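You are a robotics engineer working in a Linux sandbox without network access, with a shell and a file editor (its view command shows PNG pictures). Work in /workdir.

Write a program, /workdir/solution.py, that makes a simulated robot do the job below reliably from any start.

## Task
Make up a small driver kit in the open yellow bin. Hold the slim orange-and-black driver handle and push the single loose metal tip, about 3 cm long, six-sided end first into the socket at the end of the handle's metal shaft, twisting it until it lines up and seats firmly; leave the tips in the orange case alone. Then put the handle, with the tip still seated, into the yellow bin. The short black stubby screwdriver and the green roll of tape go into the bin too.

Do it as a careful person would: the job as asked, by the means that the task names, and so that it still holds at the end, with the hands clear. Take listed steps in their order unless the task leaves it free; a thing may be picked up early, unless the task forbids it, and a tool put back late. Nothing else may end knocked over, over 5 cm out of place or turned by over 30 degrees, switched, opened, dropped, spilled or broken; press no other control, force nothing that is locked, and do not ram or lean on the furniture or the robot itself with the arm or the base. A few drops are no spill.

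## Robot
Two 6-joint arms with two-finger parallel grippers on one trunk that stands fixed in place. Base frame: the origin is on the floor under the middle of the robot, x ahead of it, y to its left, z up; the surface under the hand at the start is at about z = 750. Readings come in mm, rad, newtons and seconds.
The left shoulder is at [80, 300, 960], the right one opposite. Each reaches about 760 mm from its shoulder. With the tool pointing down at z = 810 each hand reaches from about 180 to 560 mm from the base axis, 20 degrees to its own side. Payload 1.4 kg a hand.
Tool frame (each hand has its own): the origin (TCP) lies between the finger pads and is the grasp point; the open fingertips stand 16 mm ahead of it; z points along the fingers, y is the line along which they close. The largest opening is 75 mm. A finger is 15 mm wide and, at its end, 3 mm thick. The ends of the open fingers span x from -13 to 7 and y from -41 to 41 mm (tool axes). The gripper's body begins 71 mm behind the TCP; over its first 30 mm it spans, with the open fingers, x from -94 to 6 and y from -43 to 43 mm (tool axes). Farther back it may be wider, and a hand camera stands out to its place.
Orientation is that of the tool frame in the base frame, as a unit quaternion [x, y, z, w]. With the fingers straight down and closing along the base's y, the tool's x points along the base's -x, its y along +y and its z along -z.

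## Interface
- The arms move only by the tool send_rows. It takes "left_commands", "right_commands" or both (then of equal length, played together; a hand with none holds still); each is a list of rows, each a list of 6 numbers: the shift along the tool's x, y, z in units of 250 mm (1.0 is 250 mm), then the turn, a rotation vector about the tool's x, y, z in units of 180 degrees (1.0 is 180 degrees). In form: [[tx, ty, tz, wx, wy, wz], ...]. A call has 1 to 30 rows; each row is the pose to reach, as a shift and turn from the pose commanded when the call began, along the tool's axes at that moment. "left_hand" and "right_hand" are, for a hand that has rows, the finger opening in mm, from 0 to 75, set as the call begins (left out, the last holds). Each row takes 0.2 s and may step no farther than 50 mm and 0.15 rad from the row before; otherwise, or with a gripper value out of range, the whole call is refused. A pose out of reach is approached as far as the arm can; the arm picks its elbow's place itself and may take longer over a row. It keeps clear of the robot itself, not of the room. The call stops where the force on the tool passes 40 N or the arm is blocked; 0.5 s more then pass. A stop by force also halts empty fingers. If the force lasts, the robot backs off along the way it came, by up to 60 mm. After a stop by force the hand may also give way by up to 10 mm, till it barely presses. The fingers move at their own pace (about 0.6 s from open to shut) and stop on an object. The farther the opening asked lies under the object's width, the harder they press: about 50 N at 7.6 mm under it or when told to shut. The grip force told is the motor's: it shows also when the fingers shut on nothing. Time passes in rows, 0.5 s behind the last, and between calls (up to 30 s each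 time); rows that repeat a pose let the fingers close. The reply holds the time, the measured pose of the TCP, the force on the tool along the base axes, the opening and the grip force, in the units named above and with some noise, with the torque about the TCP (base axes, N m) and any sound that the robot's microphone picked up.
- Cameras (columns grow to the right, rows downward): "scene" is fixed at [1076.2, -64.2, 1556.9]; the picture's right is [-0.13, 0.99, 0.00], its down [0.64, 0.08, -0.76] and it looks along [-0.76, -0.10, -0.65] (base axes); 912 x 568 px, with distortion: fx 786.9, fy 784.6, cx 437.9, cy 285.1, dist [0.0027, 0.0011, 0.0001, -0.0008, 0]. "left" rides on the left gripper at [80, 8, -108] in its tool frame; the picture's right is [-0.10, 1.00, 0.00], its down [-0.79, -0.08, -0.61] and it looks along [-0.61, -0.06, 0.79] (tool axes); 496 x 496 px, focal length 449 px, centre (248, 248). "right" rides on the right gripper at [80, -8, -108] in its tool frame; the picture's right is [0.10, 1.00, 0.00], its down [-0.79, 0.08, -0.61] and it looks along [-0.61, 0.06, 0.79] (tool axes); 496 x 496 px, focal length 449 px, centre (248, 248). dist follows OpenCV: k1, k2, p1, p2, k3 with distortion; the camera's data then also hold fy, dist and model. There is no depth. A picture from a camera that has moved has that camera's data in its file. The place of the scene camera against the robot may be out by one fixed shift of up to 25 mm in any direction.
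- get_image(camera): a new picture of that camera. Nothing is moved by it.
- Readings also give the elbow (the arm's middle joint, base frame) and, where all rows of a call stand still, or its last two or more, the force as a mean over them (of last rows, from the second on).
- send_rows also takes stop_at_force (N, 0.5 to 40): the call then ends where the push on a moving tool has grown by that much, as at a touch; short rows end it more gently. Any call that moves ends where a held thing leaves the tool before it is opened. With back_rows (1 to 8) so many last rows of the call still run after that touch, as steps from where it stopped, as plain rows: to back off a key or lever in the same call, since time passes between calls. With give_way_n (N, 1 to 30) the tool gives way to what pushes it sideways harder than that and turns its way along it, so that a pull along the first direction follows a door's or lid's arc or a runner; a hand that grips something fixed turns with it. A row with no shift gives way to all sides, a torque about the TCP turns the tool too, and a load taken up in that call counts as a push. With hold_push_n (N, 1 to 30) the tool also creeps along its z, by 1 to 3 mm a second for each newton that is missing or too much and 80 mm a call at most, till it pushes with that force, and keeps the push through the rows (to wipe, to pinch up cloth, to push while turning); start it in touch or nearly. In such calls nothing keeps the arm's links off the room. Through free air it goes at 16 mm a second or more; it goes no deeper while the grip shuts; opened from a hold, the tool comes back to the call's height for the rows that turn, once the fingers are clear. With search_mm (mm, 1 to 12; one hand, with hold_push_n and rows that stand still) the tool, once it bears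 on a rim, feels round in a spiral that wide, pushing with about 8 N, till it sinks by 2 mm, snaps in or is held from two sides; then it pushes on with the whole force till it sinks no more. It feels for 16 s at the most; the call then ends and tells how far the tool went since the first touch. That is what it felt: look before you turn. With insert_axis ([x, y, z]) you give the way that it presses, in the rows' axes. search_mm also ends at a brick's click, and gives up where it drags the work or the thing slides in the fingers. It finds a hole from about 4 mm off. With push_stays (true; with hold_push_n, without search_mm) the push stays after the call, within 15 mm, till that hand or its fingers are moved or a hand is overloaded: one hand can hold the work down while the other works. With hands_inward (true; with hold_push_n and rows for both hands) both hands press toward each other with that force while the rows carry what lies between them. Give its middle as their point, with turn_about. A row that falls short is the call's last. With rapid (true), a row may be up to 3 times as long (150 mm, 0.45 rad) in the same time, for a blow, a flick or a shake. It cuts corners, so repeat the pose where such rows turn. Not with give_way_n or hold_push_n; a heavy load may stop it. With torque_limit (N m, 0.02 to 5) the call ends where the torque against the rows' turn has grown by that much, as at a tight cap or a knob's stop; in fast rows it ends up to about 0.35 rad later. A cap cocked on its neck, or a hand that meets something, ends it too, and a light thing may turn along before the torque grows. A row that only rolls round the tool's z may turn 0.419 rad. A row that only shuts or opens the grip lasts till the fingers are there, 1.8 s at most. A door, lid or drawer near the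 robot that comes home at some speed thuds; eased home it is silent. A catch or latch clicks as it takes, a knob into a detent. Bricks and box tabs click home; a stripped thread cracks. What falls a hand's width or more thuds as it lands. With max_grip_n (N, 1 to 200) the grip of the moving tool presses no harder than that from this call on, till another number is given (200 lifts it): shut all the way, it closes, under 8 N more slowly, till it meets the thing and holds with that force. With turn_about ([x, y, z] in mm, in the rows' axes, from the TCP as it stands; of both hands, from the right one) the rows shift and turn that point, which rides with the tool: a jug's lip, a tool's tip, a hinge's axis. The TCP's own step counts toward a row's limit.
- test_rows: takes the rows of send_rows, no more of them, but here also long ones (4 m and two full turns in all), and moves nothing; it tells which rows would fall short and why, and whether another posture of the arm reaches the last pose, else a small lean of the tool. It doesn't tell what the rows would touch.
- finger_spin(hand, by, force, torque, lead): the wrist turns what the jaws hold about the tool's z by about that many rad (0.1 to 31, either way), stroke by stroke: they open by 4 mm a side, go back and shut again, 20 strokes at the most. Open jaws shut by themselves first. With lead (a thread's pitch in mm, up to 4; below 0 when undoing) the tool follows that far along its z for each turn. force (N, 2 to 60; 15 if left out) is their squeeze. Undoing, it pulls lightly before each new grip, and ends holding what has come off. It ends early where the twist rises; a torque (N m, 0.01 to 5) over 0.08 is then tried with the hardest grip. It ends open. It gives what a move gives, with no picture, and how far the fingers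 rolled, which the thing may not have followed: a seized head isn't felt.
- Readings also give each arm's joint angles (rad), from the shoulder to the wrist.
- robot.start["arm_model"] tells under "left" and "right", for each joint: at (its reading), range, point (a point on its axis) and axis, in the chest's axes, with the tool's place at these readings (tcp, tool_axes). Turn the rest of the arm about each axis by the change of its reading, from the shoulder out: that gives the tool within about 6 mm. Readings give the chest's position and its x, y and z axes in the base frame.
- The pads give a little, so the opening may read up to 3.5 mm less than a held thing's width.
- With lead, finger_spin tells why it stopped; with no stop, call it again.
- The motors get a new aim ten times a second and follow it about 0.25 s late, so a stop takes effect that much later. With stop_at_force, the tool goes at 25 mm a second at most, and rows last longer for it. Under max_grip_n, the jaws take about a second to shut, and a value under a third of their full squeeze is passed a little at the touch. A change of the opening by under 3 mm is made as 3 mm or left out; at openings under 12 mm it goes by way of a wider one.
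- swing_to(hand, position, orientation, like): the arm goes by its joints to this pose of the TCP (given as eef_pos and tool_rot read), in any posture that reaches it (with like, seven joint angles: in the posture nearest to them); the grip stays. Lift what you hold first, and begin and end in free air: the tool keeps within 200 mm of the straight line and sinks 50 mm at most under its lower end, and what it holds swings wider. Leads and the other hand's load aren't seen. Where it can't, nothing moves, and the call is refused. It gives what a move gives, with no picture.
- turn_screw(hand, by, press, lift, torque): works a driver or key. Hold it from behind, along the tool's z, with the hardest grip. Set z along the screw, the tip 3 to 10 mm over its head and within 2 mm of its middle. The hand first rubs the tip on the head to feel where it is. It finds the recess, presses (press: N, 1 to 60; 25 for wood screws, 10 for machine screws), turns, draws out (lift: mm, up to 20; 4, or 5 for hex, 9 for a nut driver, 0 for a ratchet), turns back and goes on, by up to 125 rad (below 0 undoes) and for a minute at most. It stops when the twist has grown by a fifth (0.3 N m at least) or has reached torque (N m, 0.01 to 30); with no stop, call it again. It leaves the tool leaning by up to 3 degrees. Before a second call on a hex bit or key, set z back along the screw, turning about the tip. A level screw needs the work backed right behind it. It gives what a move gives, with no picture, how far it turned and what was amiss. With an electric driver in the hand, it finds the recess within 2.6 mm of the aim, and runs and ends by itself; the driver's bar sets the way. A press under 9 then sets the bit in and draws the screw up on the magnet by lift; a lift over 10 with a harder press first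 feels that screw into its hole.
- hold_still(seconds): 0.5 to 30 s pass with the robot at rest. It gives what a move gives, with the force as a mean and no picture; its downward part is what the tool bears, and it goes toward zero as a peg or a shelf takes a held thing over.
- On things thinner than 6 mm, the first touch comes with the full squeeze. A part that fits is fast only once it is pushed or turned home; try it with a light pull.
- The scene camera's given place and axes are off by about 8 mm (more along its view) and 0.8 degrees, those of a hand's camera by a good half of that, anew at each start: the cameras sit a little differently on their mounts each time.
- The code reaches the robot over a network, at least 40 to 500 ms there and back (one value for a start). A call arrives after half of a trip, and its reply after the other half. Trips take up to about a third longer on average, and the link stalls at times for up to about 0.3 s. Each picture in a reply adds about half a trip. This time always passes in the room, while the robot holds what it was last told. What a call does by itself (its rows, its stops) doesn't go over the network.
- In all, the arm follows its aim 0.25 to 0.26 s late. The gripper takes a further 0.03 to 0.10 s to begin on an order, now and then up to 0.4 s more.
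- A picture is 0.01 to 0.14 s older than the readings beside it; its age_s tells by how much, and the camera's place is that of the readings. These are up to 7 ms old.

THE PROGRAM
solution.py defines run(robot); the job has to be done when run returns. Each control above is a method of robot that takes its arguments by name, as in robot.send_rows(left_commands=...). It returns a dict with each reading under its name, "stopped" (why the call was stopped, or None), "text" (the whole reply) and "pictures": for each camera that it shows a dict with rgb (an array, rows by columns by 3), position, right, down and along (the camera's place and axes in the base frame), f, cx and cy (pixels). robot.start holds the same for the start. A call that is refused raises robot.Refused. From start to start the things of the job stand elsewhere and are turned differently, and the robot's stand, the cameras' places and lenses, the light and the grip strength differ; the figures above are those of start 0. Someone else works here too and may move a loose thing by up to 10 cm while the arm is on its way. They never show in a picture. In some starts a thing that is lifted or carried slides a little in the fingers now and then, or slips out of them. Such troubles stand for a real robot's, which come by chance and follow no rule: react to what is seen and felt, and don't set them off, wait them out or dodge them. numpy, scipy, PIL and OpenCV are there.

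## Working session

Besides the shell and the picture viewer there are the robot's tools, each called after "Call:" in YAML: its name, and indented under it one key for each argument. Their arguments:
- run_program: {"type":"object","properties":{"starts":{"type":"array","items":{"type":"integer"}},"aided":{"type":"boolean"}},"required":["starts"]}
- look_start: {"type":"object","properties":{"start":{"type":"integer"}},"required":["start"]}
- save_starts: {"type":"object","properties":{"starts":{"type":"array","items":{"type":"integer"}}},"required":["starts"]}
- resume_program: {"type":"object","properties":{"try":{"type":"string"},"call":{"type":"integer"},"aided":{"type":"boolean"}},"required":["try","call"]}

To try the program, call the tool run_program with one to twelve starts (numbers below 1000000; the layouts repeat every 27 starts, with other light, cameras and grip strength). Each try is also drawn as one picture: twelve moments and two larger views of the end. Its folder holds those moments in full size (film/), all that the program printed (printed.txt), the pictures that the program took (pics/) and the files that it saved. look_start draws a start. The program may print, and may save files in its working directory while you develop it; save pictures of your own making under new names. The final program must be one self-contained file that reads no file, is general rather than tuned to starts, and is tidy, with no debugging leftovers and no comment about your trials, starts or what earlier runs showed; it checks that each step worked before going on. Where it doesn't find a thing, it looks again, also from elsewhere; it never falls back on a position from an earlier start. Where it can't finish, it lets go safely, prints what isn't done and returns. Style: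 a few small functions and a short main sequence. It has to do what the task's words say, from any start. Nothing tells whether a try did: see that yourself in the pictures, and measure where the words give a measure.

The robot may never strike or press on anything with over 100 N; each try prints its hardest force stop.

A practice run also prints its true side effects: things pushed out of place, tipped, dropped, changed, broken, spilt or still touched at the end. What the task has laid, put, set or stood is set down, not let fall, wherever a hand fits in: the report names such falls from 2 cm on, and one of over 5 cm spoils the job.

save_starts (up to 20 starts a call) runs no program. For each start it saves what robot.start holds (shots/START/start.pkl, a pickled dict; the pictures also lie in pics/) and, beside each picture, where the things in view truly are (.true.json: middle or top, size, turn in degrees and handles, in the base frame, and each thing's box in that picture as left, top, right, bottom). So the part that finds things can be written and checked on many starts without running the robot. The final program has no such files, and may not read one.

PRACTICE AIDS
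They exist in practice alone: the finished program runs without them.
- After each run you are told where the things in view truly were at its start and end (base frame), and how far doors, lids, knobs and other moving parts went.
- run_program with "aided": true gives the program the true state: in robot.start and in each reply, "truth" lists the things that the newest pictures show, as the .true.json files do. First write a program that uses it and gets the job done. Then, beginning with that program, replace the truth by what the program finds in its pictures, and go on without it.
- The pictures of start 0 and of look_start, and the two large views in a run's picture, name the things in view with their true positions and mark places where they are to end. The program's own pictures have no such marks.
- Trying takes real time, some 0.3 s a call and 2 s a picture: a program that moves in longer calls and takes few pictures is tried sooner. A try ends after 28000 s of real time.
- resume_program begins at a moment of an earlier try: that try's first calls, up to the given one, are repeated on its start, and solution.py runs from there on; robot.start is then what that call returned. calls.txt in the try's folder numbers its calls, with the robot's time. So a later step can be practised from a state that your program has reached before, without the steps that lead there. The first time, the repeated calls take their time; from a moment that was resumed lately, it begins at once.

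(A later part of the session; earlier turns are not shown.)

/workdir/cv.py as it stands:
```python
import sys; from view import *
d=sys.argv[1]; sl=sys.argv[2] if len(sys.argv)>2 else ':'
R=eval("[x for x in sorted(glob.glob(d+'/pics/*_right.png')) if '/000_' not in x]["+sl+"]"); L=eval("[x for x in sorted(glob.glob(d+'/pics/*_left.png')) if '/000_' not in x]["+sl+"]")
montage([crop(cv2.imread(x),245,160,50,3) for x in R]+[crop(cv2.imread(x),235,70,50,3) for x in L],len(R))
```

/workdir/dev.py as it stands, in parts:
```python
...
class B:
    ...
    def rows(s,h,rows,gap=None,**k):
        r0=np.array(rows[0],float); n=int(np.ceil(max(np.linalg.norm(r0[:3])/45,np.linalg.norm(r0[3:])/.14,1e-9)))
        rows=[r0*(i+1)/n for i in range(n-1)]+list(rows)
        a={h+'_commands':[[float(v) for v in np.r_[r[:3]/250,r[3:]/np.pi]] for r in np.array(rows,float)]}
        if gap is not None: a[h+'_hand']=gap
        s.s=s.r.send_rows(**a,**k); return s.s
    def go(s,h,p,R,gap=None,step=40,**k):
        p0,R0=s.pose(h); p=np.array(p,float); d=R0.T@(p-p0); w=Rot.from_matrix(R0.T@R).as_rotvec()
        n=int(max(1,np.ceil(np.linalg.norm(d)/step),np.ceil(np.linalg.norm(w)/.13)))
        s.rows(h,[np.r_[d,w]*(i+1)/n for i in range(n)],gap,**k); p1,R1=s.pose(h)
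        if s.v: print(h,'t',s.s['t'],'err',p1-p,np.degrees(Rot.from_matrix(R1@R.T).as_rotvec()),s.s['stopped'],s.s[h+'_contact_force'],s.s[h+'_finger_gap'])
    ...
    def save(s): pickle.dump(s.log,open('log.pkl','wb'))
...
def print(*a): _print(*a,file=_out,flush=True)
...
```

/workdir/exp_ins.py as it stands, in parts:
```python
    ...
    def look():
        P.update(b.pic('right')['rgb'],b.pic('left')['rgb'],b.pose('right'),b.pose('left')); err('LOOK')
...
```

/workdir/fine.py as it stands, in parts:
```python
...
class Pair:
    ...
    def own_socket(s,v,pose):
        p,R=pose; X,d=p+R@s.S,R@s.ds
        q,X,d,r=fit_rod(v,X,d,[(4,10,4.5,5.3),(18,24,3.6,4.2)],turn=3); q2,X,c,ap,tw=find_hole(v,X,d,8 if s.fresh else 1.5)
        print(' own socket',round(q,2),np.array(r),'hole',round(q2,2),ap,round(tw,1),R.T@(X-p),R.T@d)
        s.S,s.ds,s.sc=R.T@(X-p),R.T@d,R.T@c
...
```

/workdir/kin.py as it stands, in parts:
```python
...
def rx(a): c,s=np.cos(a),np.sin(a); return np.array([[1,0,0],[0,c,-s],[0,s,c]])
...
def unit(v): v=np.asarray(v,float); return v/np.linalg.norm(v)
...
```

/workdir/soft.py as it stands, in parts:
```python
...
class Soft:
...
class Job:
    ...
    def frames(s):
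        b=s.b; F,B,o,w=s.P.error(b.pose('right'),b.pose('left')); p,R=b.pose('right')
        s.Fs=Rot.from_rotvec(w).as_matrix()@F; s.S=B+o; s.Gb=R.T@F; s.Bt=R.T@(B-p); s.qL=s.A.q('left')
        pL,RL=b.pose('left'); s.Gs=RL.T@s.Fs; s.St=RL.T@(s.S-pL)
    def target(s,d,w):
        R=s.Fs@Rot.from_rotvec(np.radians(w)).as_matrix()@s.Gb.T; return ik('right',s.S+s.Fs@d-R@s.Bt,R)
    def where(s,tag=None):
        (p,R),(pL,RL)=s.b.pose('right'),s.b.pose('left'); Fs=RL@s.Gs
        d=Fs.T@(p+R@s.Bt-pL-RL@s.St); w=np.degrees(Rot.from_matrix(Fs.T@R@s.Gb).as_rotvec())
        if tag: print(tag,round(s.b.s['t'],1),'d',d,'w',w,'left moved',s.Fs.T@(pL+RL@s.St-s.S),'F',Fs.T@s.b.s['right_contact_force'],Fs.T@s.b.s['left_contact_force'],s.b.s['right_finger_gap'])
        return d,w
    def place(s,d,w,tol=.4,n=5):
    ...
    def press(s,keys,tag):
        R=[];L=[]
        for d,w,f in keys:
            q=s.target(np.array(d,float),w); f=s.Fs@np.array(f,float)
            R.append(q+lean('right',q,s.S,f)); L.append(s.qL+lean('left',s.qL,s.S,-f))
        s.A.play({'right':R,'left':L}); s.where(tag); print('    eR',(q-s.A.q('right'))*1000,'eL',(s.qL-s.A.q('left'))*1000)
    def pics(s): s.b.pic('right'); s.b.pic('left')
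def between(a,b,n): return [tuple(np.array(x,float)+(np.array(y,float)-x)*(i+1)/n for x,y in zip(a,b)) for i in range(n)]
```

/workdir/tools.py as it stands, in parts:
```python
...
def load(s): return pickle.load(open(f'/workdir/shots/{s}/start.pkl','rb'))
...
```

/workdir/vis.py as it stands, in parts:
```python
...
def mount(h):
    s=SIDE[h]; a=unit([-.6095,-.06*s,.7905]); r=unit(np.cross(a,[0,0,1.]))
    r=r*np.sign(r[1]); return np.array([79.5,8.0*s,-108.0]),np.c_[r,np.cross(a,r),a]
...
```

View /tmp/a.png

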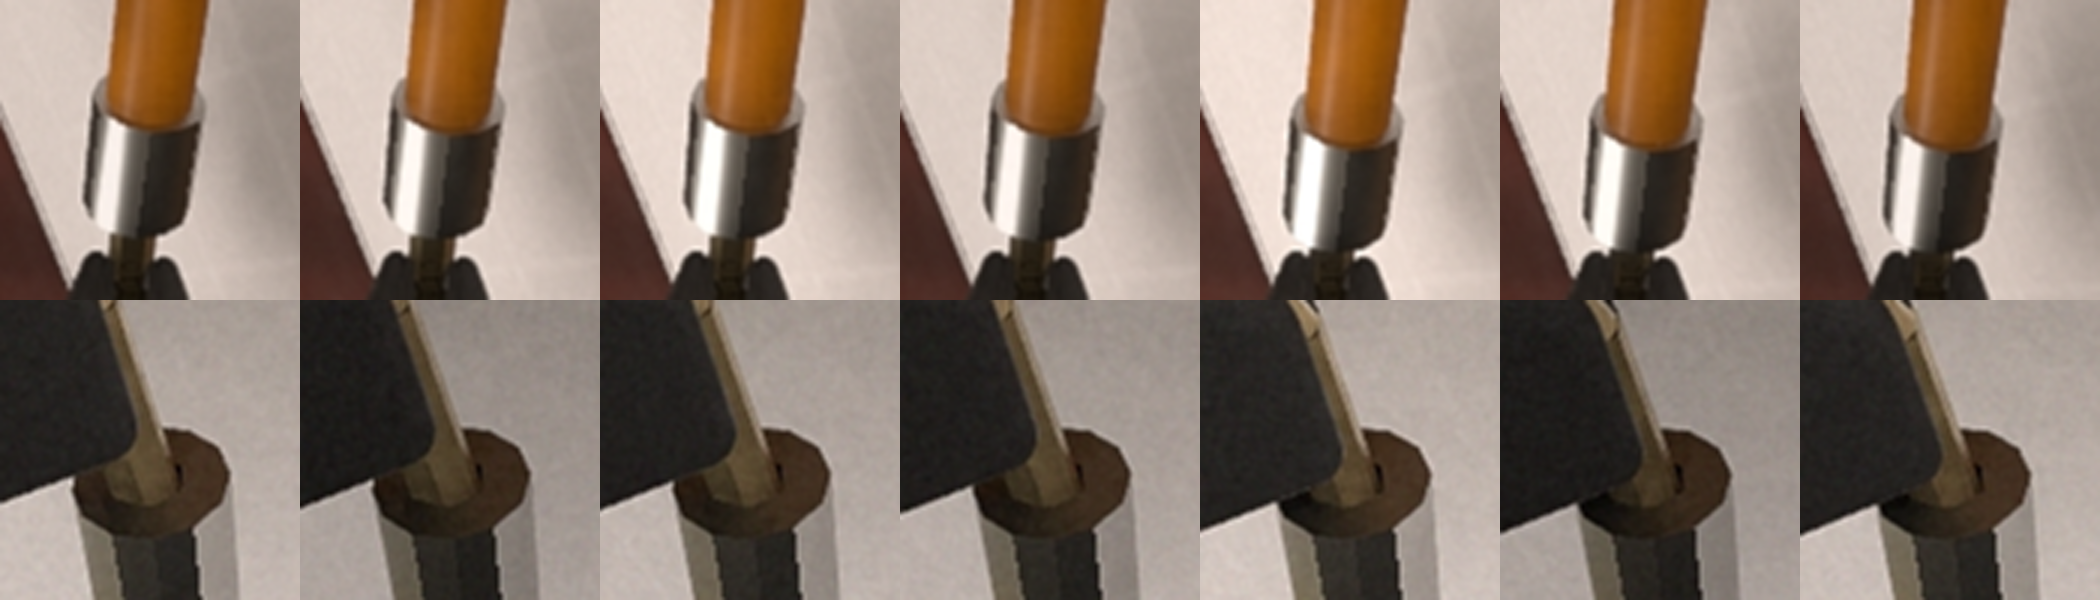

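```bash
cd /workdir; cat > fine2.py <<'E'
from scipy import ndimage as ndi
class View:
    def __init__(s,rgb,origin,axes,f=449.4):
        s.origin,s.axes,s.f=origin,axes,f
        im=rgb.astype(np.float32); hi=im.max(2); sat=1-im.min(2)/(hi+1)
        pale=(sat<.3)&(hi>np.percentile(hi,60))&(hi<250)
        s.im=im/(np.median(im[pale],0) if pale.sum()>200 else np.full(3,170.)).astype(np.float32)
    def pixel(s,X):
        u=(X-s.origin)@s.axes; return u[...,:2]/u[...,2:]*s.f+247.5
    def sample(s,X):
        uv=s.pixel(X).astype(np.float32); return cv2.remap(s.im,uv,None,cv2.INTER_LINEAR,borderMode=cv2.BORDER_CONSTANT,borderValue=(0,0,0))
    def frame(s,X,d):
        n=unit(np.cross(d,X-s.origin)); return n,np.cross(d,n)
def warmth(c): return (c[...,0]-c[...,2])/(c[...,0]+c[...,2]+.1)
def hue(c): return (c[...,1]-c[...,2])/np.maximum(c[...,0]-c[...,2],.02)
def ramp(v,a,b): return np.clip((v-a)/(b-a),0,1)
def orange(c): return ramp(warmth(c),.3,.5)*ramp(hue(c),.72,.62)
def brass(c): return ramp(warmth(c),.05,.13)*ramp(warmth(c),.6,.45)*ramp(hue(c),.35,.55)
def strip(v,X,d,n,s,t): return v.sample(X+s[:,None,None]*d+t[None,:,None]*n)
def find_end(v,X,d,across,colour,radius,length,reach):
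    """The end of a coloured rod that runs from near X along d."""
    px=.2; s=np.arange(-reach-4,reach+length,px); t=np.arange(-reach-radius-2,reach+radius+2,px)
    m=colour(strip(v,X,d,across,s,t)).astype(np.float32)
    S,T=np.meshgrid(np.arange(-4,length,px),np.arange(-radius-2,radius+2,px),indexing='ij')
    rod=(S>0)&(abs(T)<radius); front=(S<0)&(abs(T)<radius); sides=(S>0)&(abs(T)>radius)
    k=rod/rod.sum()-.5*front/front.sum()-.5*sides/sides.sum()
    sc=cv2.matchTemplate(m,k.astype(np.float32),cv2.TM_CCORR); i,j=np.unravel_index(sc.argmax(),sc.shape)
    return sc[i,j],X+d*(i*px-reach)+across*(j*px-reach)
def fit_rod(v,X,d,parts):
    radii=[p[2] for p in parts]
    for reach in (.9,.6,.4):
        n,_=v.frame(X,d); A=[];y=[];W=[]
        for k,(s0,s1,_) in enumerate(parts):
            s=np.arange(s0,s1,.2)
            for side in (-1,1):
                t=side*radii[k]+np.arange(-reach,reach,.03)
                g=np.linalg.norm(strip(v,X,d,n,s,t+.2)-strip(v,X,d,n,s,t-.2),axis=2)
                g=ndi.gaussian_filter(g,(1,3),mode='nearest'); i=g.argmax(1)
                a=np.zeros((len(s),2+len(parts))); a[:,0]=1; a[:,1]=s; a[:,2+k]=side
                A.append(a); y.append(t[i]-side*radii[k]); W.append(np.minimum(g.max(1),.15)/.15*(i>0)*(i<len(t)-1))
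        A,y,W=np.vstack(A),np.concatenate(y),np.concatenate(W); w=W
        for scale in (.4,.3,.2,.15,.1,.1):
            x=np.linalg.solve(A.T@(A*w[:,None])+np.diag([.01,.1]+[2.]*len(parts)),A.T@(w*y)); w=W/(1+((y-A@x)/scale)**2)**2
        X,d=X+n*x[0],unit(d+n*x[1]); radii=radii+x[2:]
    return w.mean(),X,d,radii
def hex_points(tw,apothem):
    a=tw+np.pi/6+np.repeat(np.arange(6),5)*np.pi/3; k=np.tile(np.linspace(-.42,.42,5),6)
    nor=np.c_[np.cos(a),np.sin(a)]; return apothem*(nor+k[:,None]*nor[:,::-1]*[-1,1]),nor
def find_hole(v,X,d,reach):
    n,m=v.frame(X,d); best=(-9,)
    def contrast(C,tw,ap,w):
        P,N=hex_points(tw,ap); G=lambda Q: np.log(v.sample(C[:,None]+(Q[:,:1]*m+Q[:,1:]*n)).mean(2)+.05)
        return np.sort(G(P+w*N)-G(P-w*N),axis=1)[:,:24].mean(1)
    s=np.arange(-reach,reach,.2); C=X+s[:,None]*d
    c=contrast(C,0,2.2,.9); X=C[c.argmax()]
    g=np.arange(-.7,.71,.05); C=(X+g[:,None,None]*d+g[None,:,None]*n).reshape(-1,3)
    for ap in (2.0,2.1,2.2,2.3):
        for tw in np.radians(np.arange(-30,30,1.5)):
            c=contrast(C,tw,ap,.2)
            if c.max()>best[0]: best=(c.max(),C[c.argmax()],m*np.cos(tw)+n*np.sin(tw),ap,np.degrees(tw))
    return best
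class Pair:
    def __init__(s,cam,pitch,grip,over):
        a=np.array([np.cos(pitch),0,np.sin(pitch)]); s.cam=cam
        s.S,s.ds,s.sc=a*grip+[0,0,6.5],-a,np.array([a[2],0,-a[0]])
        s.B,s.db,s.bc=np.array([over,0,14.]),np.array([-1.,0,0]),np.array([0,1.,0])
        s.shift,s.bend=np.zeros(3),np.zeros(3); s.fresh=True
    def view(s,h,rgb,pose): p,R=pose; return View(rgb,p+R@s.cam[h][0],R@s.cam[h][1])
    def own_socket(s,v,pose):
        p,R=pose; X,d=p+R@s.S,R@s.ds
        q,X,d,r=fit_rod(v,X,d,[(4,10,5),(18,24,3.85)]); q2,X,c,ap,tw=find_hole(v,X,d,8)
        print(' own socket',round(q,2),np.array(r),'hole',round(q2,2),ap,round(tw,1),R.T@(X-p),R.T@d)
        s.S,s.ds,s.sc=R.T@(X-p),R.T@d,R.T@c
    def own_bit(s,v,pose):
        p,R=pose; X,d=p+R@s.B,R@s.db; n,m=v.frame(X,d)
        q2,X=find_end(v,X-2*m,d,n,brass,2.2,7,4); X=X+2*m
        q,X,d,r=fit_rod(v,X,d,[(1.5,9,2.25)])
        print(' own bit',round(q,2),np.array(r),'end',round(q2,2),R.T@(X-p),R.T@d)
        s.B,s.db=R.T@(X-p),R.T@d
    def state(s,right,left):
        (pR,RR),(pL,RL)=right,left
        return pR+RR@s.B,RR@s.db,pL+RL@s.S,RL@s.ds
    def update(s,imR,imL,right,left):
        vR,vL=s.view('right',imR,right),s.view('left',imL,left)
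        if s.fresh: s.own_socket(vL,left); s.own_bit(vR,right)
        B,db,S,ds=s.state(right,left)
        for reach in (14,3) if s.fresh else (3,):
            X,d=S+s.shift,unit(ds+s.bend); nR,m=vR.frame(X,d); off=d*12+m*3
            q2,X=find_end(vR,X+off,d,nR,orange,3.85,12,reach)
            q,X,d,r=fit_rod(vR,X-off,d,[(2,10,4.95),(15,26,3.85)]); print(' shaft',round(q,2),np.array(r),'end',round(q2,2))
            s.shift,s.bend=X-S,d-ds; ray=unit(X-vR.origin); nR,_=vR.frame(X,d); up=np.cross(nR,d)
            X0,d=B-s.shift,unit(db-s.bend*(db@ds>0 or -1)); d0=d; nL,m=vL.frame(X0,d)
            q2,X=find_end(vL,X0,d,nL,brass,2.15,6,reach); k=(X-X0)@d
            q,X,d,r=fit_rod(vL,X,d,[(1.5,s.B[0]-8.5,2.15)]); print(' bit',round(q,2),np.array(r),'end',round(q2,2),round(k,1))
            nL,_=vL.frame(X,d); s.shift-=ray*((X-X0)@nL)/(ray@nL); s.bend+=up*(d0@nL)/(up@nL)*(1 if db@ds>0 else -1)
        s.fresh=False
    def error(s,right,left):
        B,db,S,ds=s.state(right,left); S=S+s.shift; ds=unit(ds+s.bend); u=-db
        y=unit(np.cross(right[1][:,2],u)); F=np.c_[u,y,np.cross(u,y)]
        c,sc=right[1]@s.bc,left[1]@s.sc; tw=np.arctan2(np.cross(c,sc)@u,c@sc); tw=(tw+np.pi/6)%(np.pi/3)-np.pi/6
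        return F,B,S-B,np.cross(u,ds)+u*tw
E
cat > /tmp/t.py <<'E'
import pickle,sys
for f in ('kin','vis','fine2'): exec(open(f'/workdir/{f}.py').read())
cam={'right':(np.array([75.806,-3.958,-99.985]),mount('right')[1]),'left':(np.array([79.037,5.177,-101.972]),mount('left')[1])}
pose=lambda s,h:(np.array(s[h+'_eef_pos']), Rot.from_quat(s[h+'_tool_rot']).as_matrix())
for run,idx in (('011',[0,1,2]),('013',[0,1,2]),('014',[0,1,2])):
    L=pickle.load(open(f'/workdir/runs/{run}_start0/log.pkl','rb')); P=Pair(cam,np.radians(-20),52,17); print(run)
    for i in idx:
        (_,r,s),(_,l,_)=L[2*i:2*i+2]; a,b=pose(s,'right'),pose(s,'left')
        P.update(r['pictures']['right']['rgb'],l['pictures']['left']['rgb'],a,b); F,B,o,w=P.error(a,b)
        print('==',F.T@o,np.degrees(F.T@w),'shift',P.shift,'bend',np.degrees(P.bend))
E
python3 /tmp/t.py
```

```text
011
 own socket 0.76 [5.16 3.91] hole 0.91 2.1 -7.5 [ 51.39  -0.45 -12.24] [-0.94  0.    0.34]
 own bit 0.81 [2.28] end 0.94 [16.    0.19 13.99] [-1.    0.01 -0.  ]
 shaft 0.87 [4.81 3.75] end 0.87
 bit 0.67 [2.11] end 0.87 -3.2
 shaft 0.87 [4.99 3.87] end 0.89
 bit 0.64 [2.09] end 0.86 -1.6
== [10.72 -2.8   1.48] [13.25  1.92  0.38] shift [ 4.93 -1.51 -3.92] bend [-0.81 -0.92  1.62]
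 shaft 0.85 [4.94 3.81] end 0.85
 bit 0.94 [2.1] end 0.77 -2.2
== [ 4.01 -0.15  0.26] [ 5.5  10.23 -1.17] shift [ 4.55 -0.62 -5.72] bend [-0.89 -1.02  1.22]
 shaft 0.84 [5.02 3.88] end 0.89
 bit 0.78 [2.26] end 0.8 -2.2
== [5.39 6.55 3.07] [ 2.25  6.17 -0.53] shift [ 5.14 -1.44 -5.47] bend [-1.26 -1.43  1.64]
013
 own socket 0.75 [5.16 3.91] hole 0.92 2.1 -9.0 [ 51.34  -0.45 -12.22] [-0.94  0.    0.34]
 own bit 0.81 [2.28] end 0.94 [16.    0.19 13.99] [-1.    0.01 -0.  ]
 shaft 0.89 [4.81 3.75] end 0.86
 bit 0.65 [2.11] end 0.84 -3.4
 shaft 0.88 [4.99 3.87] end 0.89
 bit 0.6 [2.09] end 0.83 -1.6
== [11.01 -2.86  1.52] [14.75  1.78  0.37] shift [ 4.95 -1.51 -3.9 ] bend [-0.74 -0.83  1.53]
 shaft 0.89 [4.92 3.8 ] end 0.85
 bit 0.8 [2.06] end 0.67 -0.6
== [4.98 3.78 0.79] [ 6.08 11.02 -0.35] shift [ 4.62 -1.   -5.35] bend [-1.22 -1.38  1.59]
 shaft 0.48 [4.66 4.01] end 0.88
 bit 0.88 [2.15] end 0.69 -1.8
== [ 4.58 -0.9   2.35] [-3.04 -6.05 -0.3 ] shift [ 5.96 -0.94 -4.  ] bend [-1.8  -2.03  0.75]
014
 own socket 0.75 [5.16 3.91] hole 0.91 2.1 -7.5 [ 51.39  -0.5  -12.24] [-0.94  0.    0.34]
 own bit 0.81 [2.28] end 0.94 [16.    0.19 13.99] [-1.    0.01 -0.  ]
 shaft 0.86 [4.81 3.75] end 0.86
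 bit 0.66 [2.11] end 0.8 -3.6
 shaft 0.85 [4.99 3.87] end 0.89
 bit 0.67 [2.09] end 0.79 -2.0
== [11.29 -2.81  1.51] [13.26  1.73  0.4 ] shift [ 5.1  -1.62 -3.96] bend [-0.73 -0.83  1.46]
 shaft 0.87 [4.92 3.8 ] end 0.85
 bit 0.89 [2.09] end 0.71 -1.6
== [6.33 0.76 0.87] [ 6.2  11.   -0.71] shift [ 4.54 -0.88 -6.14] bend [-1.23 -1.39  1.71]
 shaft 0.77 [5.   3.97] end 0.92
 bit 0.97 [1.91] end 0.65 -1.0
== [ 3.2  -0.77  2.28] [-11.21   3.75  -3.6 ] shift [ 4.92  0.36 -5.9 ] bend [-1.5  -1.68  1.48]
```

```bash
cd /workdir; sed -i 's/unit(db-s.bend\*(db@ds>0 or -1))/unit(db+s.bend)/; s/s.bend+=up\*(d0@nL)\/(up@nL)\*(1 if db@ds>0 else -1)/s.bend-=up*(d0@nL)\/(up@nL)/' fine2.py
cat > exp.py <<'E'
def sounds(b):
    t=[l for l in b.s['text'].split('\n') if not any(k in l for k in ('left','right','chest','t:'))]
    if t: print('   TEXT',t)
def run(robot):
    J=Job(robot); b=J.b; h='right'; J.P.bc=rx(np.radians(5))@[0,1.,0]
    p,R=b.pose(h); b.go(h,p+R@[9,2,0],R)
    J.look(); J.A=Soft(b); J.frames(); J.place([-5,0,0],[0,0,0],tol=1,n=3); J.look(); J.frames()
    J.place([-1.5,0,0],[0,0,0],tol=.6); J.pics()
    k0=([-1.5,0,0],[0,0,0],[0,0,0]); k1=([0.5,0,0],[0,0,0],[0,0,0]); k2=([0,0,0],[0,0,0],[1.5,0,0])
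    J.press(between(k0,k1,3)+between(k1,k2,5),'touch'); J.pics(); sounds(b)
    last=k2
    for f in (3,5,8,12,16,20):
        d,w=J.where(); k=([d[0],0,0],[0,0,0],[f,0,0])
        J.A.bias['right']+=.5*(J.target(d,[0,0,0])-J.A.q('right')); J.A.bias['left']+=.5*(J.qL-J.A.q('left'))
        J.press(between(last,k,8),'push %d'%f); last=k; sounds(b); J.pics()
    k=([d[0]-8,0,0],[0,0,0],[0,0,0]); J.press(between(last,k,12),'relax'); J.pics()
    last=k; k=([d[0]-12,0,0],[0,0,0],[-2,0,0]); J.press(between(last,k,6),'pull'); J.pics()
    b.save()
E
cat kin.py vis.py fine2.py dev.py exp_ins.py soft.py exp.py > solution.py
```

```text
(no output)
```

Call:
resume_program:
  try: "007_start0"
  call: 40

```text
start 0: the program ran to its end; ended at 104 s after 40 calls; force stops 0; side effects: bit is still touched; bit handle is still touched; picture: runs/015_start0/film.png
truly, at the start (base frame, mm): bit handle middle [470.0, 0.0, 759.0], turned -90.0 degrees; parts bin middle [507.0, -428.0, 816.0], turned 91.0 degrees; insulating tape middle [485.0, -86.0, 759.0], turned -180.0 degrees; stubby screwdriver middle [458.0, 200.0, 766.0], turned -57.0 degrees; T10 star bit middle [430.0, -215.0, 752.0], turned -90.0 degrees; tweezers leg middle [602.0, 153.0, 754.0], turned to -0.0 degrees (shut 0.0, open 6.0); small plastic cup middle [650.0, 380.0, 772.0], turned 90.0 degrees; tweezers middle [608.0, 156.0, 754.0], turned 90.0 degrees; steel parts dish middle [680.0, 200.0, 759.0], turned 86.0 degrees; soldering iron plug middle [665.0, -570.0, 807.0], turned 90.0 degrees; soldering iron cord middle [781.0, -377.0, 778.0]; disc drive tray middle [783.0, -404.0, 764.0], slid to 0.0 (shut 0.0, open 95.0); laptop bottom shell middle [781.0, -117.0, 775.0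], turned 90.0 degrees; disc drive middle [794.0, -407.0, 765.0], turned 97.0 degrees; palm rest middle [802.0, -411.0, 756.0], turned 90.0 degrees; laptop display middle [796.0, -131.0, 758.0], turned 90.0 degrees
truly, at the end (base frame, mm): bit handle middle [410.0, 54.0, 844.0], turned -133.0 degrees; parts bin middle [507.0, -428.0, 816.0], turned 91.0 degrees; insulating tape middle [485.0, -86.0, 759.0], turned -180.0 degrees; stubby screwdriver middle [458.0, 200.0, 766.0], turned -57.0 degrees; T10 star bit middle [349.0, 108.0, 852.0], turned -128.0 degrees; tweezers leg middle [602.0, 153.0, 754.0], turned to -0.0 degrees (shut 0.0, open 6.0); tweezers middle [608.0, 156.0, 754.0], turned 90.0 degrees; laptop bottom shell middle [781.0, -117.0, 775.0], turned 90.0 degrees; laptop display middle [796.0, -131.0, 758.0], turned 90.0 degrees
truly, parts that move: tweezers leg turns from 0 (shut) to 6 (open) degrees: -0 at the start, -0 to -0 on the way, -0 at the end; disc drive tray slides from 0 (shut) to 95 (open) mm: 0 at the start, 0 to 0 on the way, 0 at the end
```

```bash
cd /workdir; grep -v "^ own\|^ coarse\|^ shaft\|^ bit\|^ corner\|^    e" runs/015_start0/out.txt | cut -c1-220; python3 cv.py runs/015_start0 '-10:'; python3 -c "
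import cv2; a=cv2.imread('/tmp/a.png'); cv2.imwrite('/tmp/a.png',cv2.resize(a,None,fx=.66,fy=.66,interpolation=cv2.INTER_AREA))"
```

```text
right t 53.6 err [-0.63 -0.06 -2.71] [-0.38  0.34 -0.18] None [1.8, 3.6, 0.4] 3.1
LOOK 53.6 [11.03 -2.84  1.53] [8.25 1.31 0.36] F [-0.92 -3.27  2.2 ] [-3.84  1.91 -1.49] 3.1 None
place 59.1 d [-4.03  3.96  2.37] w [-0.58  0.06 -0.16] left moved [ 0.15 -0.09  0.1 ] F [-1.97 -1.95  2.72] [-2.39  0.88 -1.65] 3.1
place 61.5 d [-5.35 -0.22  0.4 ] w [ 0.08 -0.16  0.2 ] left moved [ 0.29 -0.08  0.09] F [-1.8   0.38  3.27] [-3.1   1.07 -1.42] 3.1
LOOK 61.5 [5.36 0.57 0.39] [-0.09  0.34 -0.02] F [-1.79  0.39  3.28] [-3.1   1.07 -1.41] 3.1 None
place 65.0 d [-2.89  0.05 -0.2 ] w [ 0.07 -0.01  0.15] left moved [ 0.08 -0.04  0.05] F [-1.62 -1.14  4.07] [-3.54  0.47 -1.07] 3.1
place 67.4 d [-1.04 -0.55  0.52] w [ 0.25 -0.22  0.13] left moved [ 0.08 -0.04  0.05] F [-1.6  -2.18  3.14] [-1.65  0.5  -1.5 ] 3.1
place 69.8 d [-1.85  2.33  0.38] w [-0.56  0.31 -0.25] left moved [ 0.15 -0.09  0.1 ] F [-1.69  0.38  2.68] [-2.5   1.03 -2.56] 3.1
place 72.3 d [-1.97 -0.19 -0.54] w [ 0.15 -0.29 -0.12] left moved [ 0.22 -0.04  0.04] F [0.24 2.18 0.12] [-2.78  0.53 -1.56] 3.1
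touch 75.6 d [ 1.68 -0.82 -0.57] w [ 0.27  0.   -0.15] left moved [0.02 0.29 0.12] F [-1.42  0.5   2.4 ] [-1.61  0.5  -2.37] 3.1
push 3 78.9 d [ 3.   -0.88 -0.15] w [ 0.47  0.06 -0.37] left moved [-0.23  0.43 -0.17] F [-2.08  2.82 -0.61] [ 2.24 -0.26  0.62] 3.1
push 5 82.3 d [ 4.81 -1.46 -0.1 ] w [ 0.39  0.39 -0.26] left moved [-0.15  0.73 -0.1 ] F [-5.59  0.64  2.63] [ 4.42 -0.51 -0.11] 3.1
push 8 85.6 d [ 6.73 -1.21 -0.78] w [ 0.36  0.58 -0.2 ] left moved [-0.26  0.32  0.31] F [-9.05 -0.41  3.16] [ 9.28 -0.91  0.4 ] 3.1
push 12 89.0 d [ 9.33 -0.95 -0.79] w [-0.16  0.76 -0.21] left moved [-0.5   1.14  0.67] F [-12.43   2.64   1.05] [13.69 -0.4   1.41] 3.1
push 16 92.4 d [11.85 -1.3  -1.21] w [-0.23  0.56 -0.23] left moved [-0.47  0.77  1.22] F [-15.09  -0.67   0.97] [15.62  1.15  0.46] 3.1
push 20 95.7 d [15.79 -2.63 -2.1 ] w [ 0.11  0.67 -0.04] left moved [-1.23  0.87  0.96] F [-21.02  -0.17   3.58] [22.5  -0.    2.31] 3.1
relax 99.8 d [-1.51 -0.98 -1.74] w [ 0.18 -2.52  0.79] left moved [4.58 0.48 0.41] F [1.05 1.4  0.6 ] [-2.21  1.   -0.63] 3.1
pull 102.7 d [-17.66  -4.33  -5.39] w [-0.14 -4.69  1.41] left moved [9.43 1.01 3.17] F [1.14 1.63 1.14] [-3.95  2.85 -2.08] 3.1
```

View /tmp/a.png

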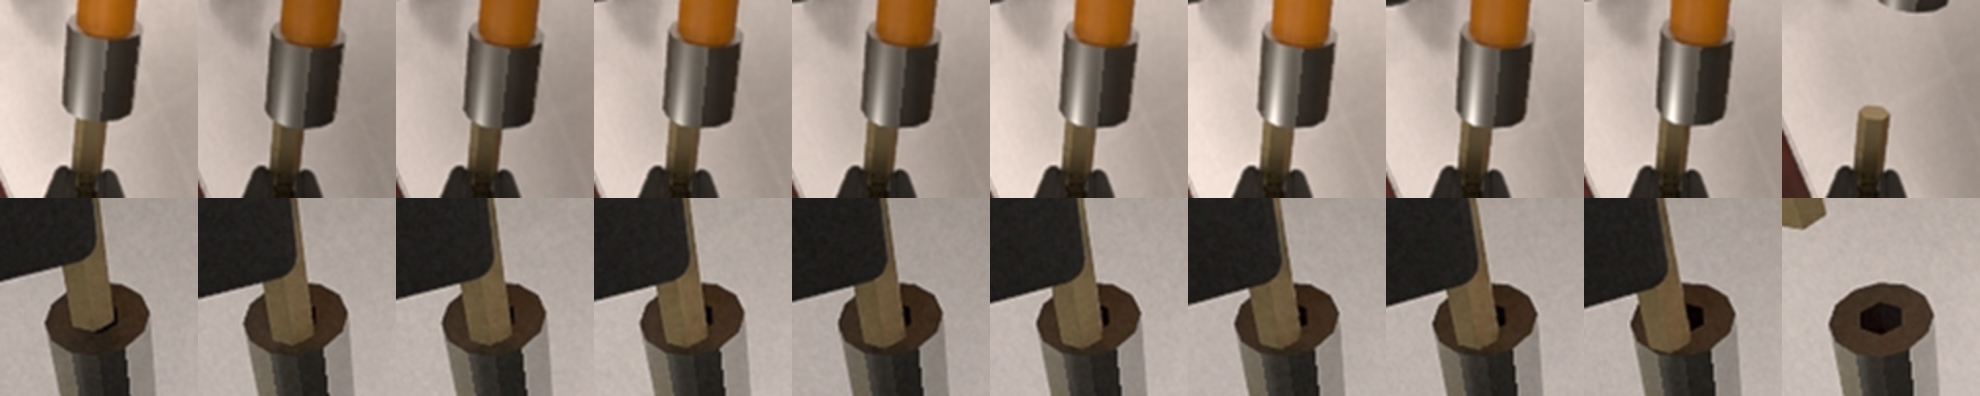

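```bash
cd /workdir; cat > exp.py <<'E'
def sounds(b):
    t=[l for l in b.s['text'].split('\n') if not any(k in l for k in ('left','right','chest','t:'))]
    if t: print('   TEXT',t)
def run(robot):
    J=Job(robot); b=J.b; h='right'; J.P.bc=rx(np.radians(5))@[0,1.,0]
    p,R=b.pose(h); b.go(h,p+R@[9,2,0],R)
    J.look(); J.A=Soft(b); J.frames(); T=10; J.place([-5,0,-1],[0,T,0],tol=1,n=3); J.look(); J.frames()
    J.place([-1.5,0,-1.],[0,T,0],tol=.6); 
    k0=([-1.5,0,-1.],[0,T,0],[0,0,0]); k1=([0.5,0,-1.],[0,T,0],[0,0,0]); k2=([0,0,-1.],[0,T,0],[1.5,0,0])
    J.press(between(k0,k1,3)+between(k1,k2,5),'touch'); J.pics()
    k3=([0.3,0,0],[0,T,0],[1.5,0,1.2])
    J.press(between(k2,k3,8),'slide'); J.pics()
    k4=([0.5,0,0],[0,0,0],[1.5,0,.5])
    J.press(between(k3,k4,10),'upright'); J.pics(); sounds(b)
    last=k4
    for f in (3,5,8,12,16):
        d,w=J.where(); k=([d[0],0,0],[0,0,0],[f,0,0])
        J.A.bias['right']+=.5*(J.target(d,[0,0,0])-J.A.q('right')); J.A.bias['left']+=.5*(J.qL-J.A.q('left'))
        J.press(between(last,k,8),'push %d'%f); last=k; sounds(b); J.pics()
    k=([d[0]-8,0,0],[0,0,0],[0,0,0]); J.press(between(last,k,12),'relax'); J.pics()
    b.save()
E
cat kin.py vis.py fine2.py dev.py exp_ins.py soft.py exp.py > solution.py
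cat > show.sh <<'E'
grep -v "^ own\|^ coarse\|^ shaft\|^ bit\|^ corner\|^    e" runs/$1/out.txt | cut -c1-220; python3 cv.py runs/$1 "$2"; python3 -c "
import cv2; a=cv2.imread('/tmp/a.png'); k=min(1,1800/a.shape[1]); cv2.imwrite('/tmp/a.png',cv2.resize(a,None,fx=k,fy=k,interpolation=cv2.INTER_AREA))"
E
```

```text
(no output)
```

Call:
resume_program:
  try: "007_start0"
  call: 40

```text
start 0: the program ran to its end; ended at 98 s after 36 calls; force stops 0; side effects: bit is still touched; bit handle is still touched; picture: runs/016_start0/film.png
truly, at the start (base frame, mm): bit handle middle [470.0, 0.0, 759.0], turned -90.0 degrees; parts bin middle [507.0, -428.0, 816.0], turned 91.0 degrees; insulating tape middle [485.0, -86.0, 759.0], turned -180.0 degrees; stubby screwdriver middle [458.0, 200.0, 766.0], turned -57.0 degrees; T10 star bit middle [430.0, -215.0, 752.0], turned -90.0 degrees; tweezers leg middle [602.0, 153.0, 754.0], turned to -0.0 degrees (shut 0.0, open 6.0); small plastic cup middle [650.0, 380.0, 772.0], turned 90.0 degrees; tweezers middle [608.0, 156.0, 754.0], turned 90.0 degrees; steel parts dish middle [680.0, 200.0, 759.0], turned 86.0 degrees; soldering iron plug middle [665.0, -570.0, 807.0], turned 90.0 degrees; soldering iron cord middle [781.0, -377.0, 778.0]; disc drive tray middle [783.0, -404.0, 764.0], slid to 0.0 (shut 0.0, open 95.0); laptop bottom shell middle [781.0, -117.0, 775.0], turned 90.0 degrees; disc drive middle [794.0, -407.0, 765.0], turned 97.0 degrees; palm rest middle [802.0, -411.0, 756.0], turned 90.0 degrees; laptop display middle [796.0, -131.0, 758.0], turned 90.0 degrees
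truly, at the end (base frame, mm): bit handle middle [405.0, 56.0, 846.0], turned -132.0 degrees; parts bin middle [507.0, -428.0, 816.0], turned 91.0 degrees; insulating tape middle [485.0, -86.0, 759.0], turned -180.0 degrees; stubby screwdriver middle [458.0, 200.0, 766.0], turned -57.0 degrees; T10 star bit middle [363.0, 94.0, 847.0], turned -129.0 degrees; tweezers leg middle [602.0, 153.0, 754.0], turned to -0.0 degrees (shut 0.0, open 6.0); tweezers middle [608.0, 156.0, 754.0], turned 90.0 degrees; laptop bottom shell middle [781.0, -117.0, 775.0], turned 90.0 degrees; laptop display middle [796.0, -131.0, 758.0], turned 90.0 degrees
truly, parts that move: tweezers leg turns from 0 (shut) to 6 (open) degrees: -0 at the start, -0 to -0 on the way, -0 at the end; disc drive tray slides from 0 (shut) to 95 (open) mm: 0 at the start, 0 to 0 on the way, 0 at the end
```

```bash
cd /workdir; sh show.sh 016_start0 -9:
```

```text
right t 53.6 err [-0.33 -0.36 -2.81] [-0.38  0.34 -0.18] None [1.8, 3.7, 0.4] 3.1
LOOK 53.6 [10.58 -2.9   1.49] [8.25 1.55 0.34] F [-0.98 -3.33  2.25] [-3.84  1.91 -1.49] 3.1 None
place 58.5 d [-4.28  3.46  1.49] w [-0.51 10.1  -0.03] left moved [ 0.15 -0.09  0.1 ] F [-2.56 -1.52  2.97] [-2.38  0.88 -1.65] 3.1
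place 61.0 d [-5.79  0.77 -1.05] w [-0.11 10.06 -0.08] left moved [ 0.22 -0.03  0.04] F [-2.33 -0.27  3.68] [-3.17  1.11 -1.48] 3.1
LOOK 61.0 [ 6.43 -1.69  1.92] [ -0.05 -10.53   0.16] F [-2.93 -0.28  3.21] [-2.87  1.11 -2.01] 3.1 None
place 64.4 d [-2.02 -0.94 -1.27] w [0.1  9.76 0.01] left moved [ 0.08 -0.04  0.05] F [-3.45 -2.22  7.02] [-3.7   0.56 -1.14] 3.1
place 66.8 d [-1.82 -0.42 -0.72] w [ 0.06 10.03  0.01] left moved [ 0.15 -0.09  0.1 ] F [-3.66 -2.48  6.71] [-1.73  0.54 -1.53] 3.1
touch 69.3 d [2.79 1.4  0.32] w [ 0.64 10.77 -0.29] left moved [-0.9   0.07 -1.24] F [-0.14  0.23  1.67] [-0.49 -0.01 -1.31] 3.1
slide 72.5 d [3.12 0.75 1.06] w [ 0.65 10.34 -0.43] left moved [-0.82  0.7  -1.77] F [-1.37 -0.46  0.48] [ 0.76 -0.04 -0.4 ] 3.1
upright 76.2 d [5.55 1.43 1.93] w [ 0.41  1.17 -0.49] left moved [-0.8  0.6 -1.3] F [-2.45 -1.47  3.5 ] [-0.93  0.87 -0.65] 3.1
push 3 79.5 d [10.18  1.83  1.78] w [ 0.22  0.43 -0.55] left moved [-1.22  0.98 -0.37] F [-3.58 -1.67  4.32] [-4.11  2.5  -2.87] 3.1
push 5 82.8 d [12.96  2.29  1.49] w [ 0.21  0.21 -0.06] left moved [0.14 0.68 0.09] F [-6.76 -0.61  4.45] [ 3.4   0.64 -0.82] 3.1
push 8 86.1 d [14.77  2.9   1.3 ] w [0.2  0.27 0.  ] left moved [-0.13  1.04  0.4 ] F [-8.16  0.57  1.94] [11.44 -1.25  1.81] 3.1
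push 12 89.4 d [17.27  2.62  0.8 ] w [-0.15  0.34 -0.17] left moved [-0.67  0.85  0.93] F [-13.4    0.5    3.45] [12.09 -0.26  0.44] 3.1
push 16 92.7 d [19.96  2.25  0.72] w [-0.03  0.19  0.01] left moved [-0.18 -0.05  0.39] F [-17.39  -0.33   3.91] [12.99  1.   -1.45] 3.1
relax 96.8 d [5.98 2.32 1.78] w [-0.02 -1.87  0.78] left moved [ 4.43  0.53 -0.72] F [1.65 3.92 0.97] [ 3.39 -0.46  0.68] 3.1
```

View /tmp/a.png

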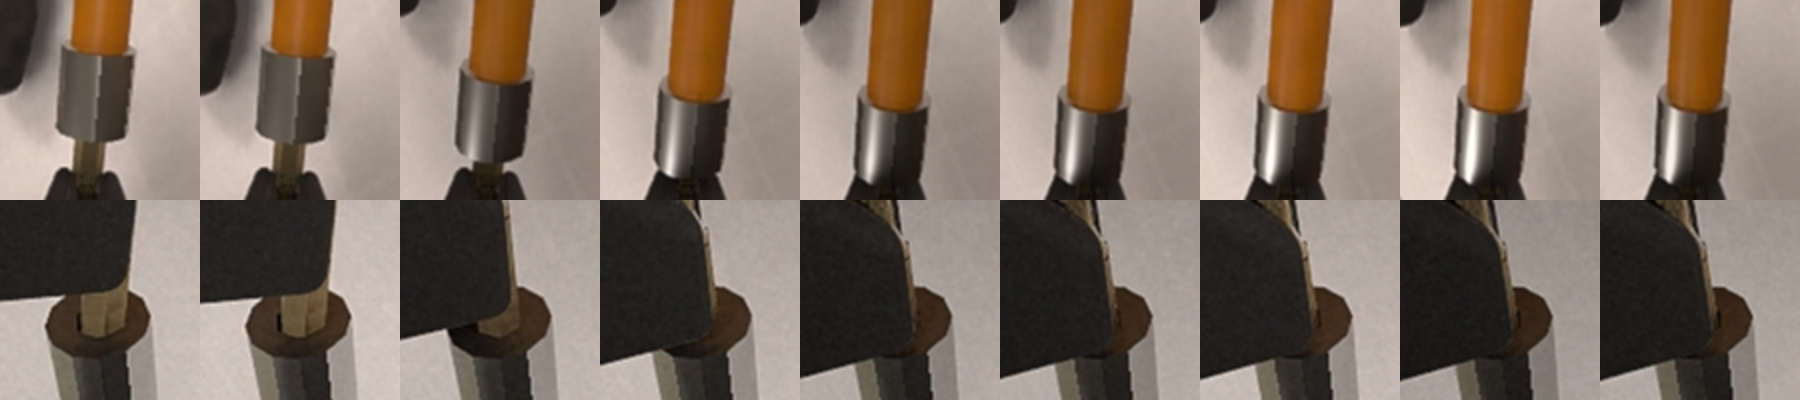

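```bash
cd /workdir; cat > exp.py <<'E'
def sounds(b):
    t=[l for l in b.s['text'].split('\n') if not any(k in l for k in ('left','right','chest','t:'))]
    if t: print('   TEXT',t)
def run(robot):
    J=Job(robot); b=J.b; h='right'
    p,R=b.pose('right'); pL,RL=b.pose('left')
    J.Fs=R.copy(); J.Gb=np.eye(3); J.Bt=np.array([16,0,14.]); J.S=p+R@[16-9.4,0,14]; J.qL=J.A.q('left'); J.Gs=RL.T@J.Fs; J.St=RL.T@(J.S-pL)
    b.rows(h,[np.zeros(6)]*2,gap=12); J.where('open'); J.pics()
    k0=([9.4,0,0],[0,0,0],[0,0,0]); k1=([-10,0,0],[0,0,0],[0,0,0]); k2=([3,0,0],[0,0,0],[0,0,0])
    J.press(between(k0,k1,4),'back'); J.pics(); print([(t['name'],t['centre']) for t in b.log[-1][1]['truth'] if 'bit' in t['name']])
    J.press(between(k1,k2,4),'fwd'); J.A.bias['right']+=(J.target(k2[0],[0,0,0])-J.A.q('right')); J.press([k2]*2,'fwd'); J.pics()
    b.rows(h,[np.zeros(6)]*4,gap=0); J.where('shut'); J.pics()
    last=k2
    for f in (3,6,10,15,20):
        d,w=J.where(); k=([d[0],0,0],[0,0,0],[f,0,0])
        J.A.bias['right']+=.5*(J.target(d,[0,0,0])-J.A.q('right')); J.A.bias['left']+=.5*(J.qL-J.A.q('left'))
        J.press(between(last,k,8),'push %d'%f); last=k; sounds(b); J.pics();  print([(t['name'],t['centre']) for t in b.log[-1][1]['truth'] if 'bit' in t['name']])
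    k=([d[0]-10,0,0],[0,0,0],[0,0,0]); J.press(between(last,k,12),'relax'); J.pics()
    last=k
    for f in (2,4):
        d,w=J.where(); k=([d[0],0,0],[0,0,0],[-f,0,0]); J.press(between(last,k,5),'pull %d'%f); last=k; J.pics();  print([(t['name'],t['centre']) for t in b.log[-1][1]['truth'] if 'bit' in t['name']])
    b.save()
E
cat kin.py vis.py fine2.py dev.py exp_ins.py soft.py exp.py > solution.py
```

```text
(no output)
```

Call:
resume_program:
  try: "016_start0"
  call: 76
  aided: true

```text
start 0: the program ran to its end; ended at 135 s after 37 calls; force stops 0; side effects: bit handle is still touched; picture: runs/017_start0/film.png
truly, at the start (base frame, mm): bit handle middle [470.0, 0.0, 759.0], turned -90.0 degrees; parts bin middle [507.0, -428.0, 816.0], turned 91.0 degrees; insulating tape middle [485.0, -86.0, 759.0], turned -180.0 degrees; stubby screwdriver middle [458.0, 200.0, 766.0], turned -57.0 degrees; T10 star bit middle [430.0, -215.0, 752.0], turned -90.0 degrees; tweezers leg middle [602.0, 153.0, 754.0], turned to -0.0 degrees (shut 0.0, open 6.0); small plastic cup middle [650.0, 380.0, 772.0], turned 90.0 degrees; tweezers middle [608.0, 156.0, 754.0], turned 90.0 degrees; steel parts dish middle [680.0, 200.0, 759.0], turned 86.0 degrees; soldering iron plug middle [665.0, -570.0, 807.0], turned 90.0 degrees; soldering iron cord middle [781.0, -377.0, 778.0]; disc drive tray middle [783.0, -404.0, 764.0], slid to 0.0 (shut 0.0, open 95.0); laptop bottom shell middle [781.0, -117.0, 775.0], turned 90.0 degrees; disc drive middle [794.0, -407.0, 765.0], turned 97.0 degrees; palm rest middle [802.0, -411.0, 756.0], turned 90.0 degrees; laptop display middle [796.0, -131.0, 758.0], turned 90.0 degrees
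truly, at the end (base frame, mm): bit handle middle [422.0, 47.0, 849.0], turned -137.0 degrees; parts bin middle [507.0, -428.0, 816.0], turned 91.0 degrees; insulating tape middle [485.0, -86.0, 759.0], turned -180.0 degrees; stubby screwdriver middle [458.0, 200.0, 766.0], turned -57.0 degrees; T10 star bit middle [383.0, 84.0, 845.0], turned -137.0 degrees; tweezers leg middle [602.0, 153.0, 754.0], turned to -0.0 degrees (shut 0.0, open 6.0); tweezers middle [608.0, 156.0, 754.0], turned 90.0 degrees; laptop bottom shell middle [781.0, -117.0, 775.0], turned 90.0 degrees; laptop display middle [796.0, -131.0, 758.0], turned 90.0 degrees
truly, parts that move: tweezers leg turns from 0 (shut) to 6 (open) degrees: -0 at the start, -0 to -0 on the way, -0 at the end; disc drive tray slides from 0 (shut) to 95 (open) mm: 0 at the start, 0 to 0 on the way, 0 at the end
```

```bash
cd /workdir; sh show.sh 017_start0 -12:
```

```text
open 99.2 d [ 9.62 -0.11 -0.03] w [0. 0. 0.] left moved [0. 0. 0.] F [1.16 2.18 2.21] [ 3.12 -0.32  0.79] 12.1
back 101.8 d [-9.17 -7.68 -3.51] w [ 1.17  0.18 -0.14] left moved [-0.14  0.07  0.08] F [ 2.31  2.45 -1.68] [ 1.72 -1.38  1.23] 12.1
[('bit handle', [405.0, 56.0, 846.0]), ('T10 star bit', [363.0, 94.0, 847.0])]
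fwd 104.3 d [ 1.48 -8.24 -2.1 ] w [0.99 0.54 0.21] left moved [-0.13  0.05  0.25] F [-1.34 -0.65  1.77] [1.51 0.07 0.37] 12.1
fwd 105.5 d [ 4.01 -1.04 -1.95] w [0.2 0.2 0.1] left moved [-0.11  0.05  0.36] F [-1.49 -2.36  1.29] [ 2.39 -0.24  0.57] 12.1
shut 108.2 d [ 3.43 -0.56 -2.1 ] w [-0.14  0.07  0.04] left moved [0.15 0.14 0.85] F [-0.97 -1.53  2.46] [ 2.28 -0.45  0.96] 0.0
push 3 111.5 d [ 9.69  1.58 -2.3 ] w [-0.37  0.4  -0.89] left moved [-3.46 -1.26  1.33] F [-3.35 -0.34  0.62] [0.88 1.45 0.15] 0.0
   TEXT ['heard: snap']
[('bit handle', [405.0, 58.0, 845.0]), ('T10 star bit', [366.0, 95.0, 847.0])]
push 6 114.8 d [16.86  1.17 -3.21] w [-0.17  1.14 -0.24] left moved [-2.18  0.52  2.08] F [-5.73  1.23  1.12] [ 2.01  1.3  -1.65] 0.0
[('bit handle', [406.0, 57.0, 844.0]), ('T10 star bit', [367.0, 93.0, 845.0])]
push 10 118.1 d [19.38  0.93 -3.04] w [ 0.02  0.02 -0.05] left moved [-0.25 -0.13  0.84] F [-11.38  -1.33   4.73] [9.37 0.7  0.48] 0.0
[('bit handle', [408.0, 54.0, 846.0]), ('T10 star bit', [369.0, 91.0, 846.0])]
push 15 121.5 d [22.58  1.09 -3.7 ] w [-0.08  0.5  -0.05] left moved [-0.34 -0.46  0.61] F [-15.26   0.85   1.68] [12.72  1.89 -1.4 ] 0.0
[('bit handle', [409.0, 54.0, 847.0]), ('T10 star bit', [369.0, 90.0, 847.0])]
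push 20 124.7 d [26.35  0.35 -4.61] w [0.2  0.97 0.12] left moved [-0.22 -0.16  0.41] F [-21.9   -0.94   4.46] [18.54  1.49  0.09] 0.0
[('bit handle', [410.0, 52.0, 848.0]), ('T10 star bit', [371.0, 88.0, 848.0])]
relax 128.8 d [ 9.84  1.35 -3.07] w [ 0.1  -2.63  0.73] left moved [ 4.49  0.8  -0.55] F [-0.81  0.4   3.41] [1.07 0.41 0.93] 0.0
pull 2 131.5 d [-4.67  0.65 -5.61] w [-0.42 -4.65  0.86] left moved [9.7  0.2  1.66] F [ 1.11  0.72 -1.64] [-1.98  2.44 -0.03] 0.0
[('bit handle', [413.0, 50.0, 847.0]), ('T10 star bit', [374.0, 87.0, 846.0])]
pull 4 134.2 d [-41.82  -6.37 -11.11] w [-0.55 -9.37  2.42] left moved [19.51 -1.55  4.63] F [ 1.72  1.32 -3.13] [-0.87  1.29  0.99] 0.0
[('bit handle', [422.0, 47.0, 849.0]), ('T10 star bit', [383.0, 84.0, 845.0])]
```

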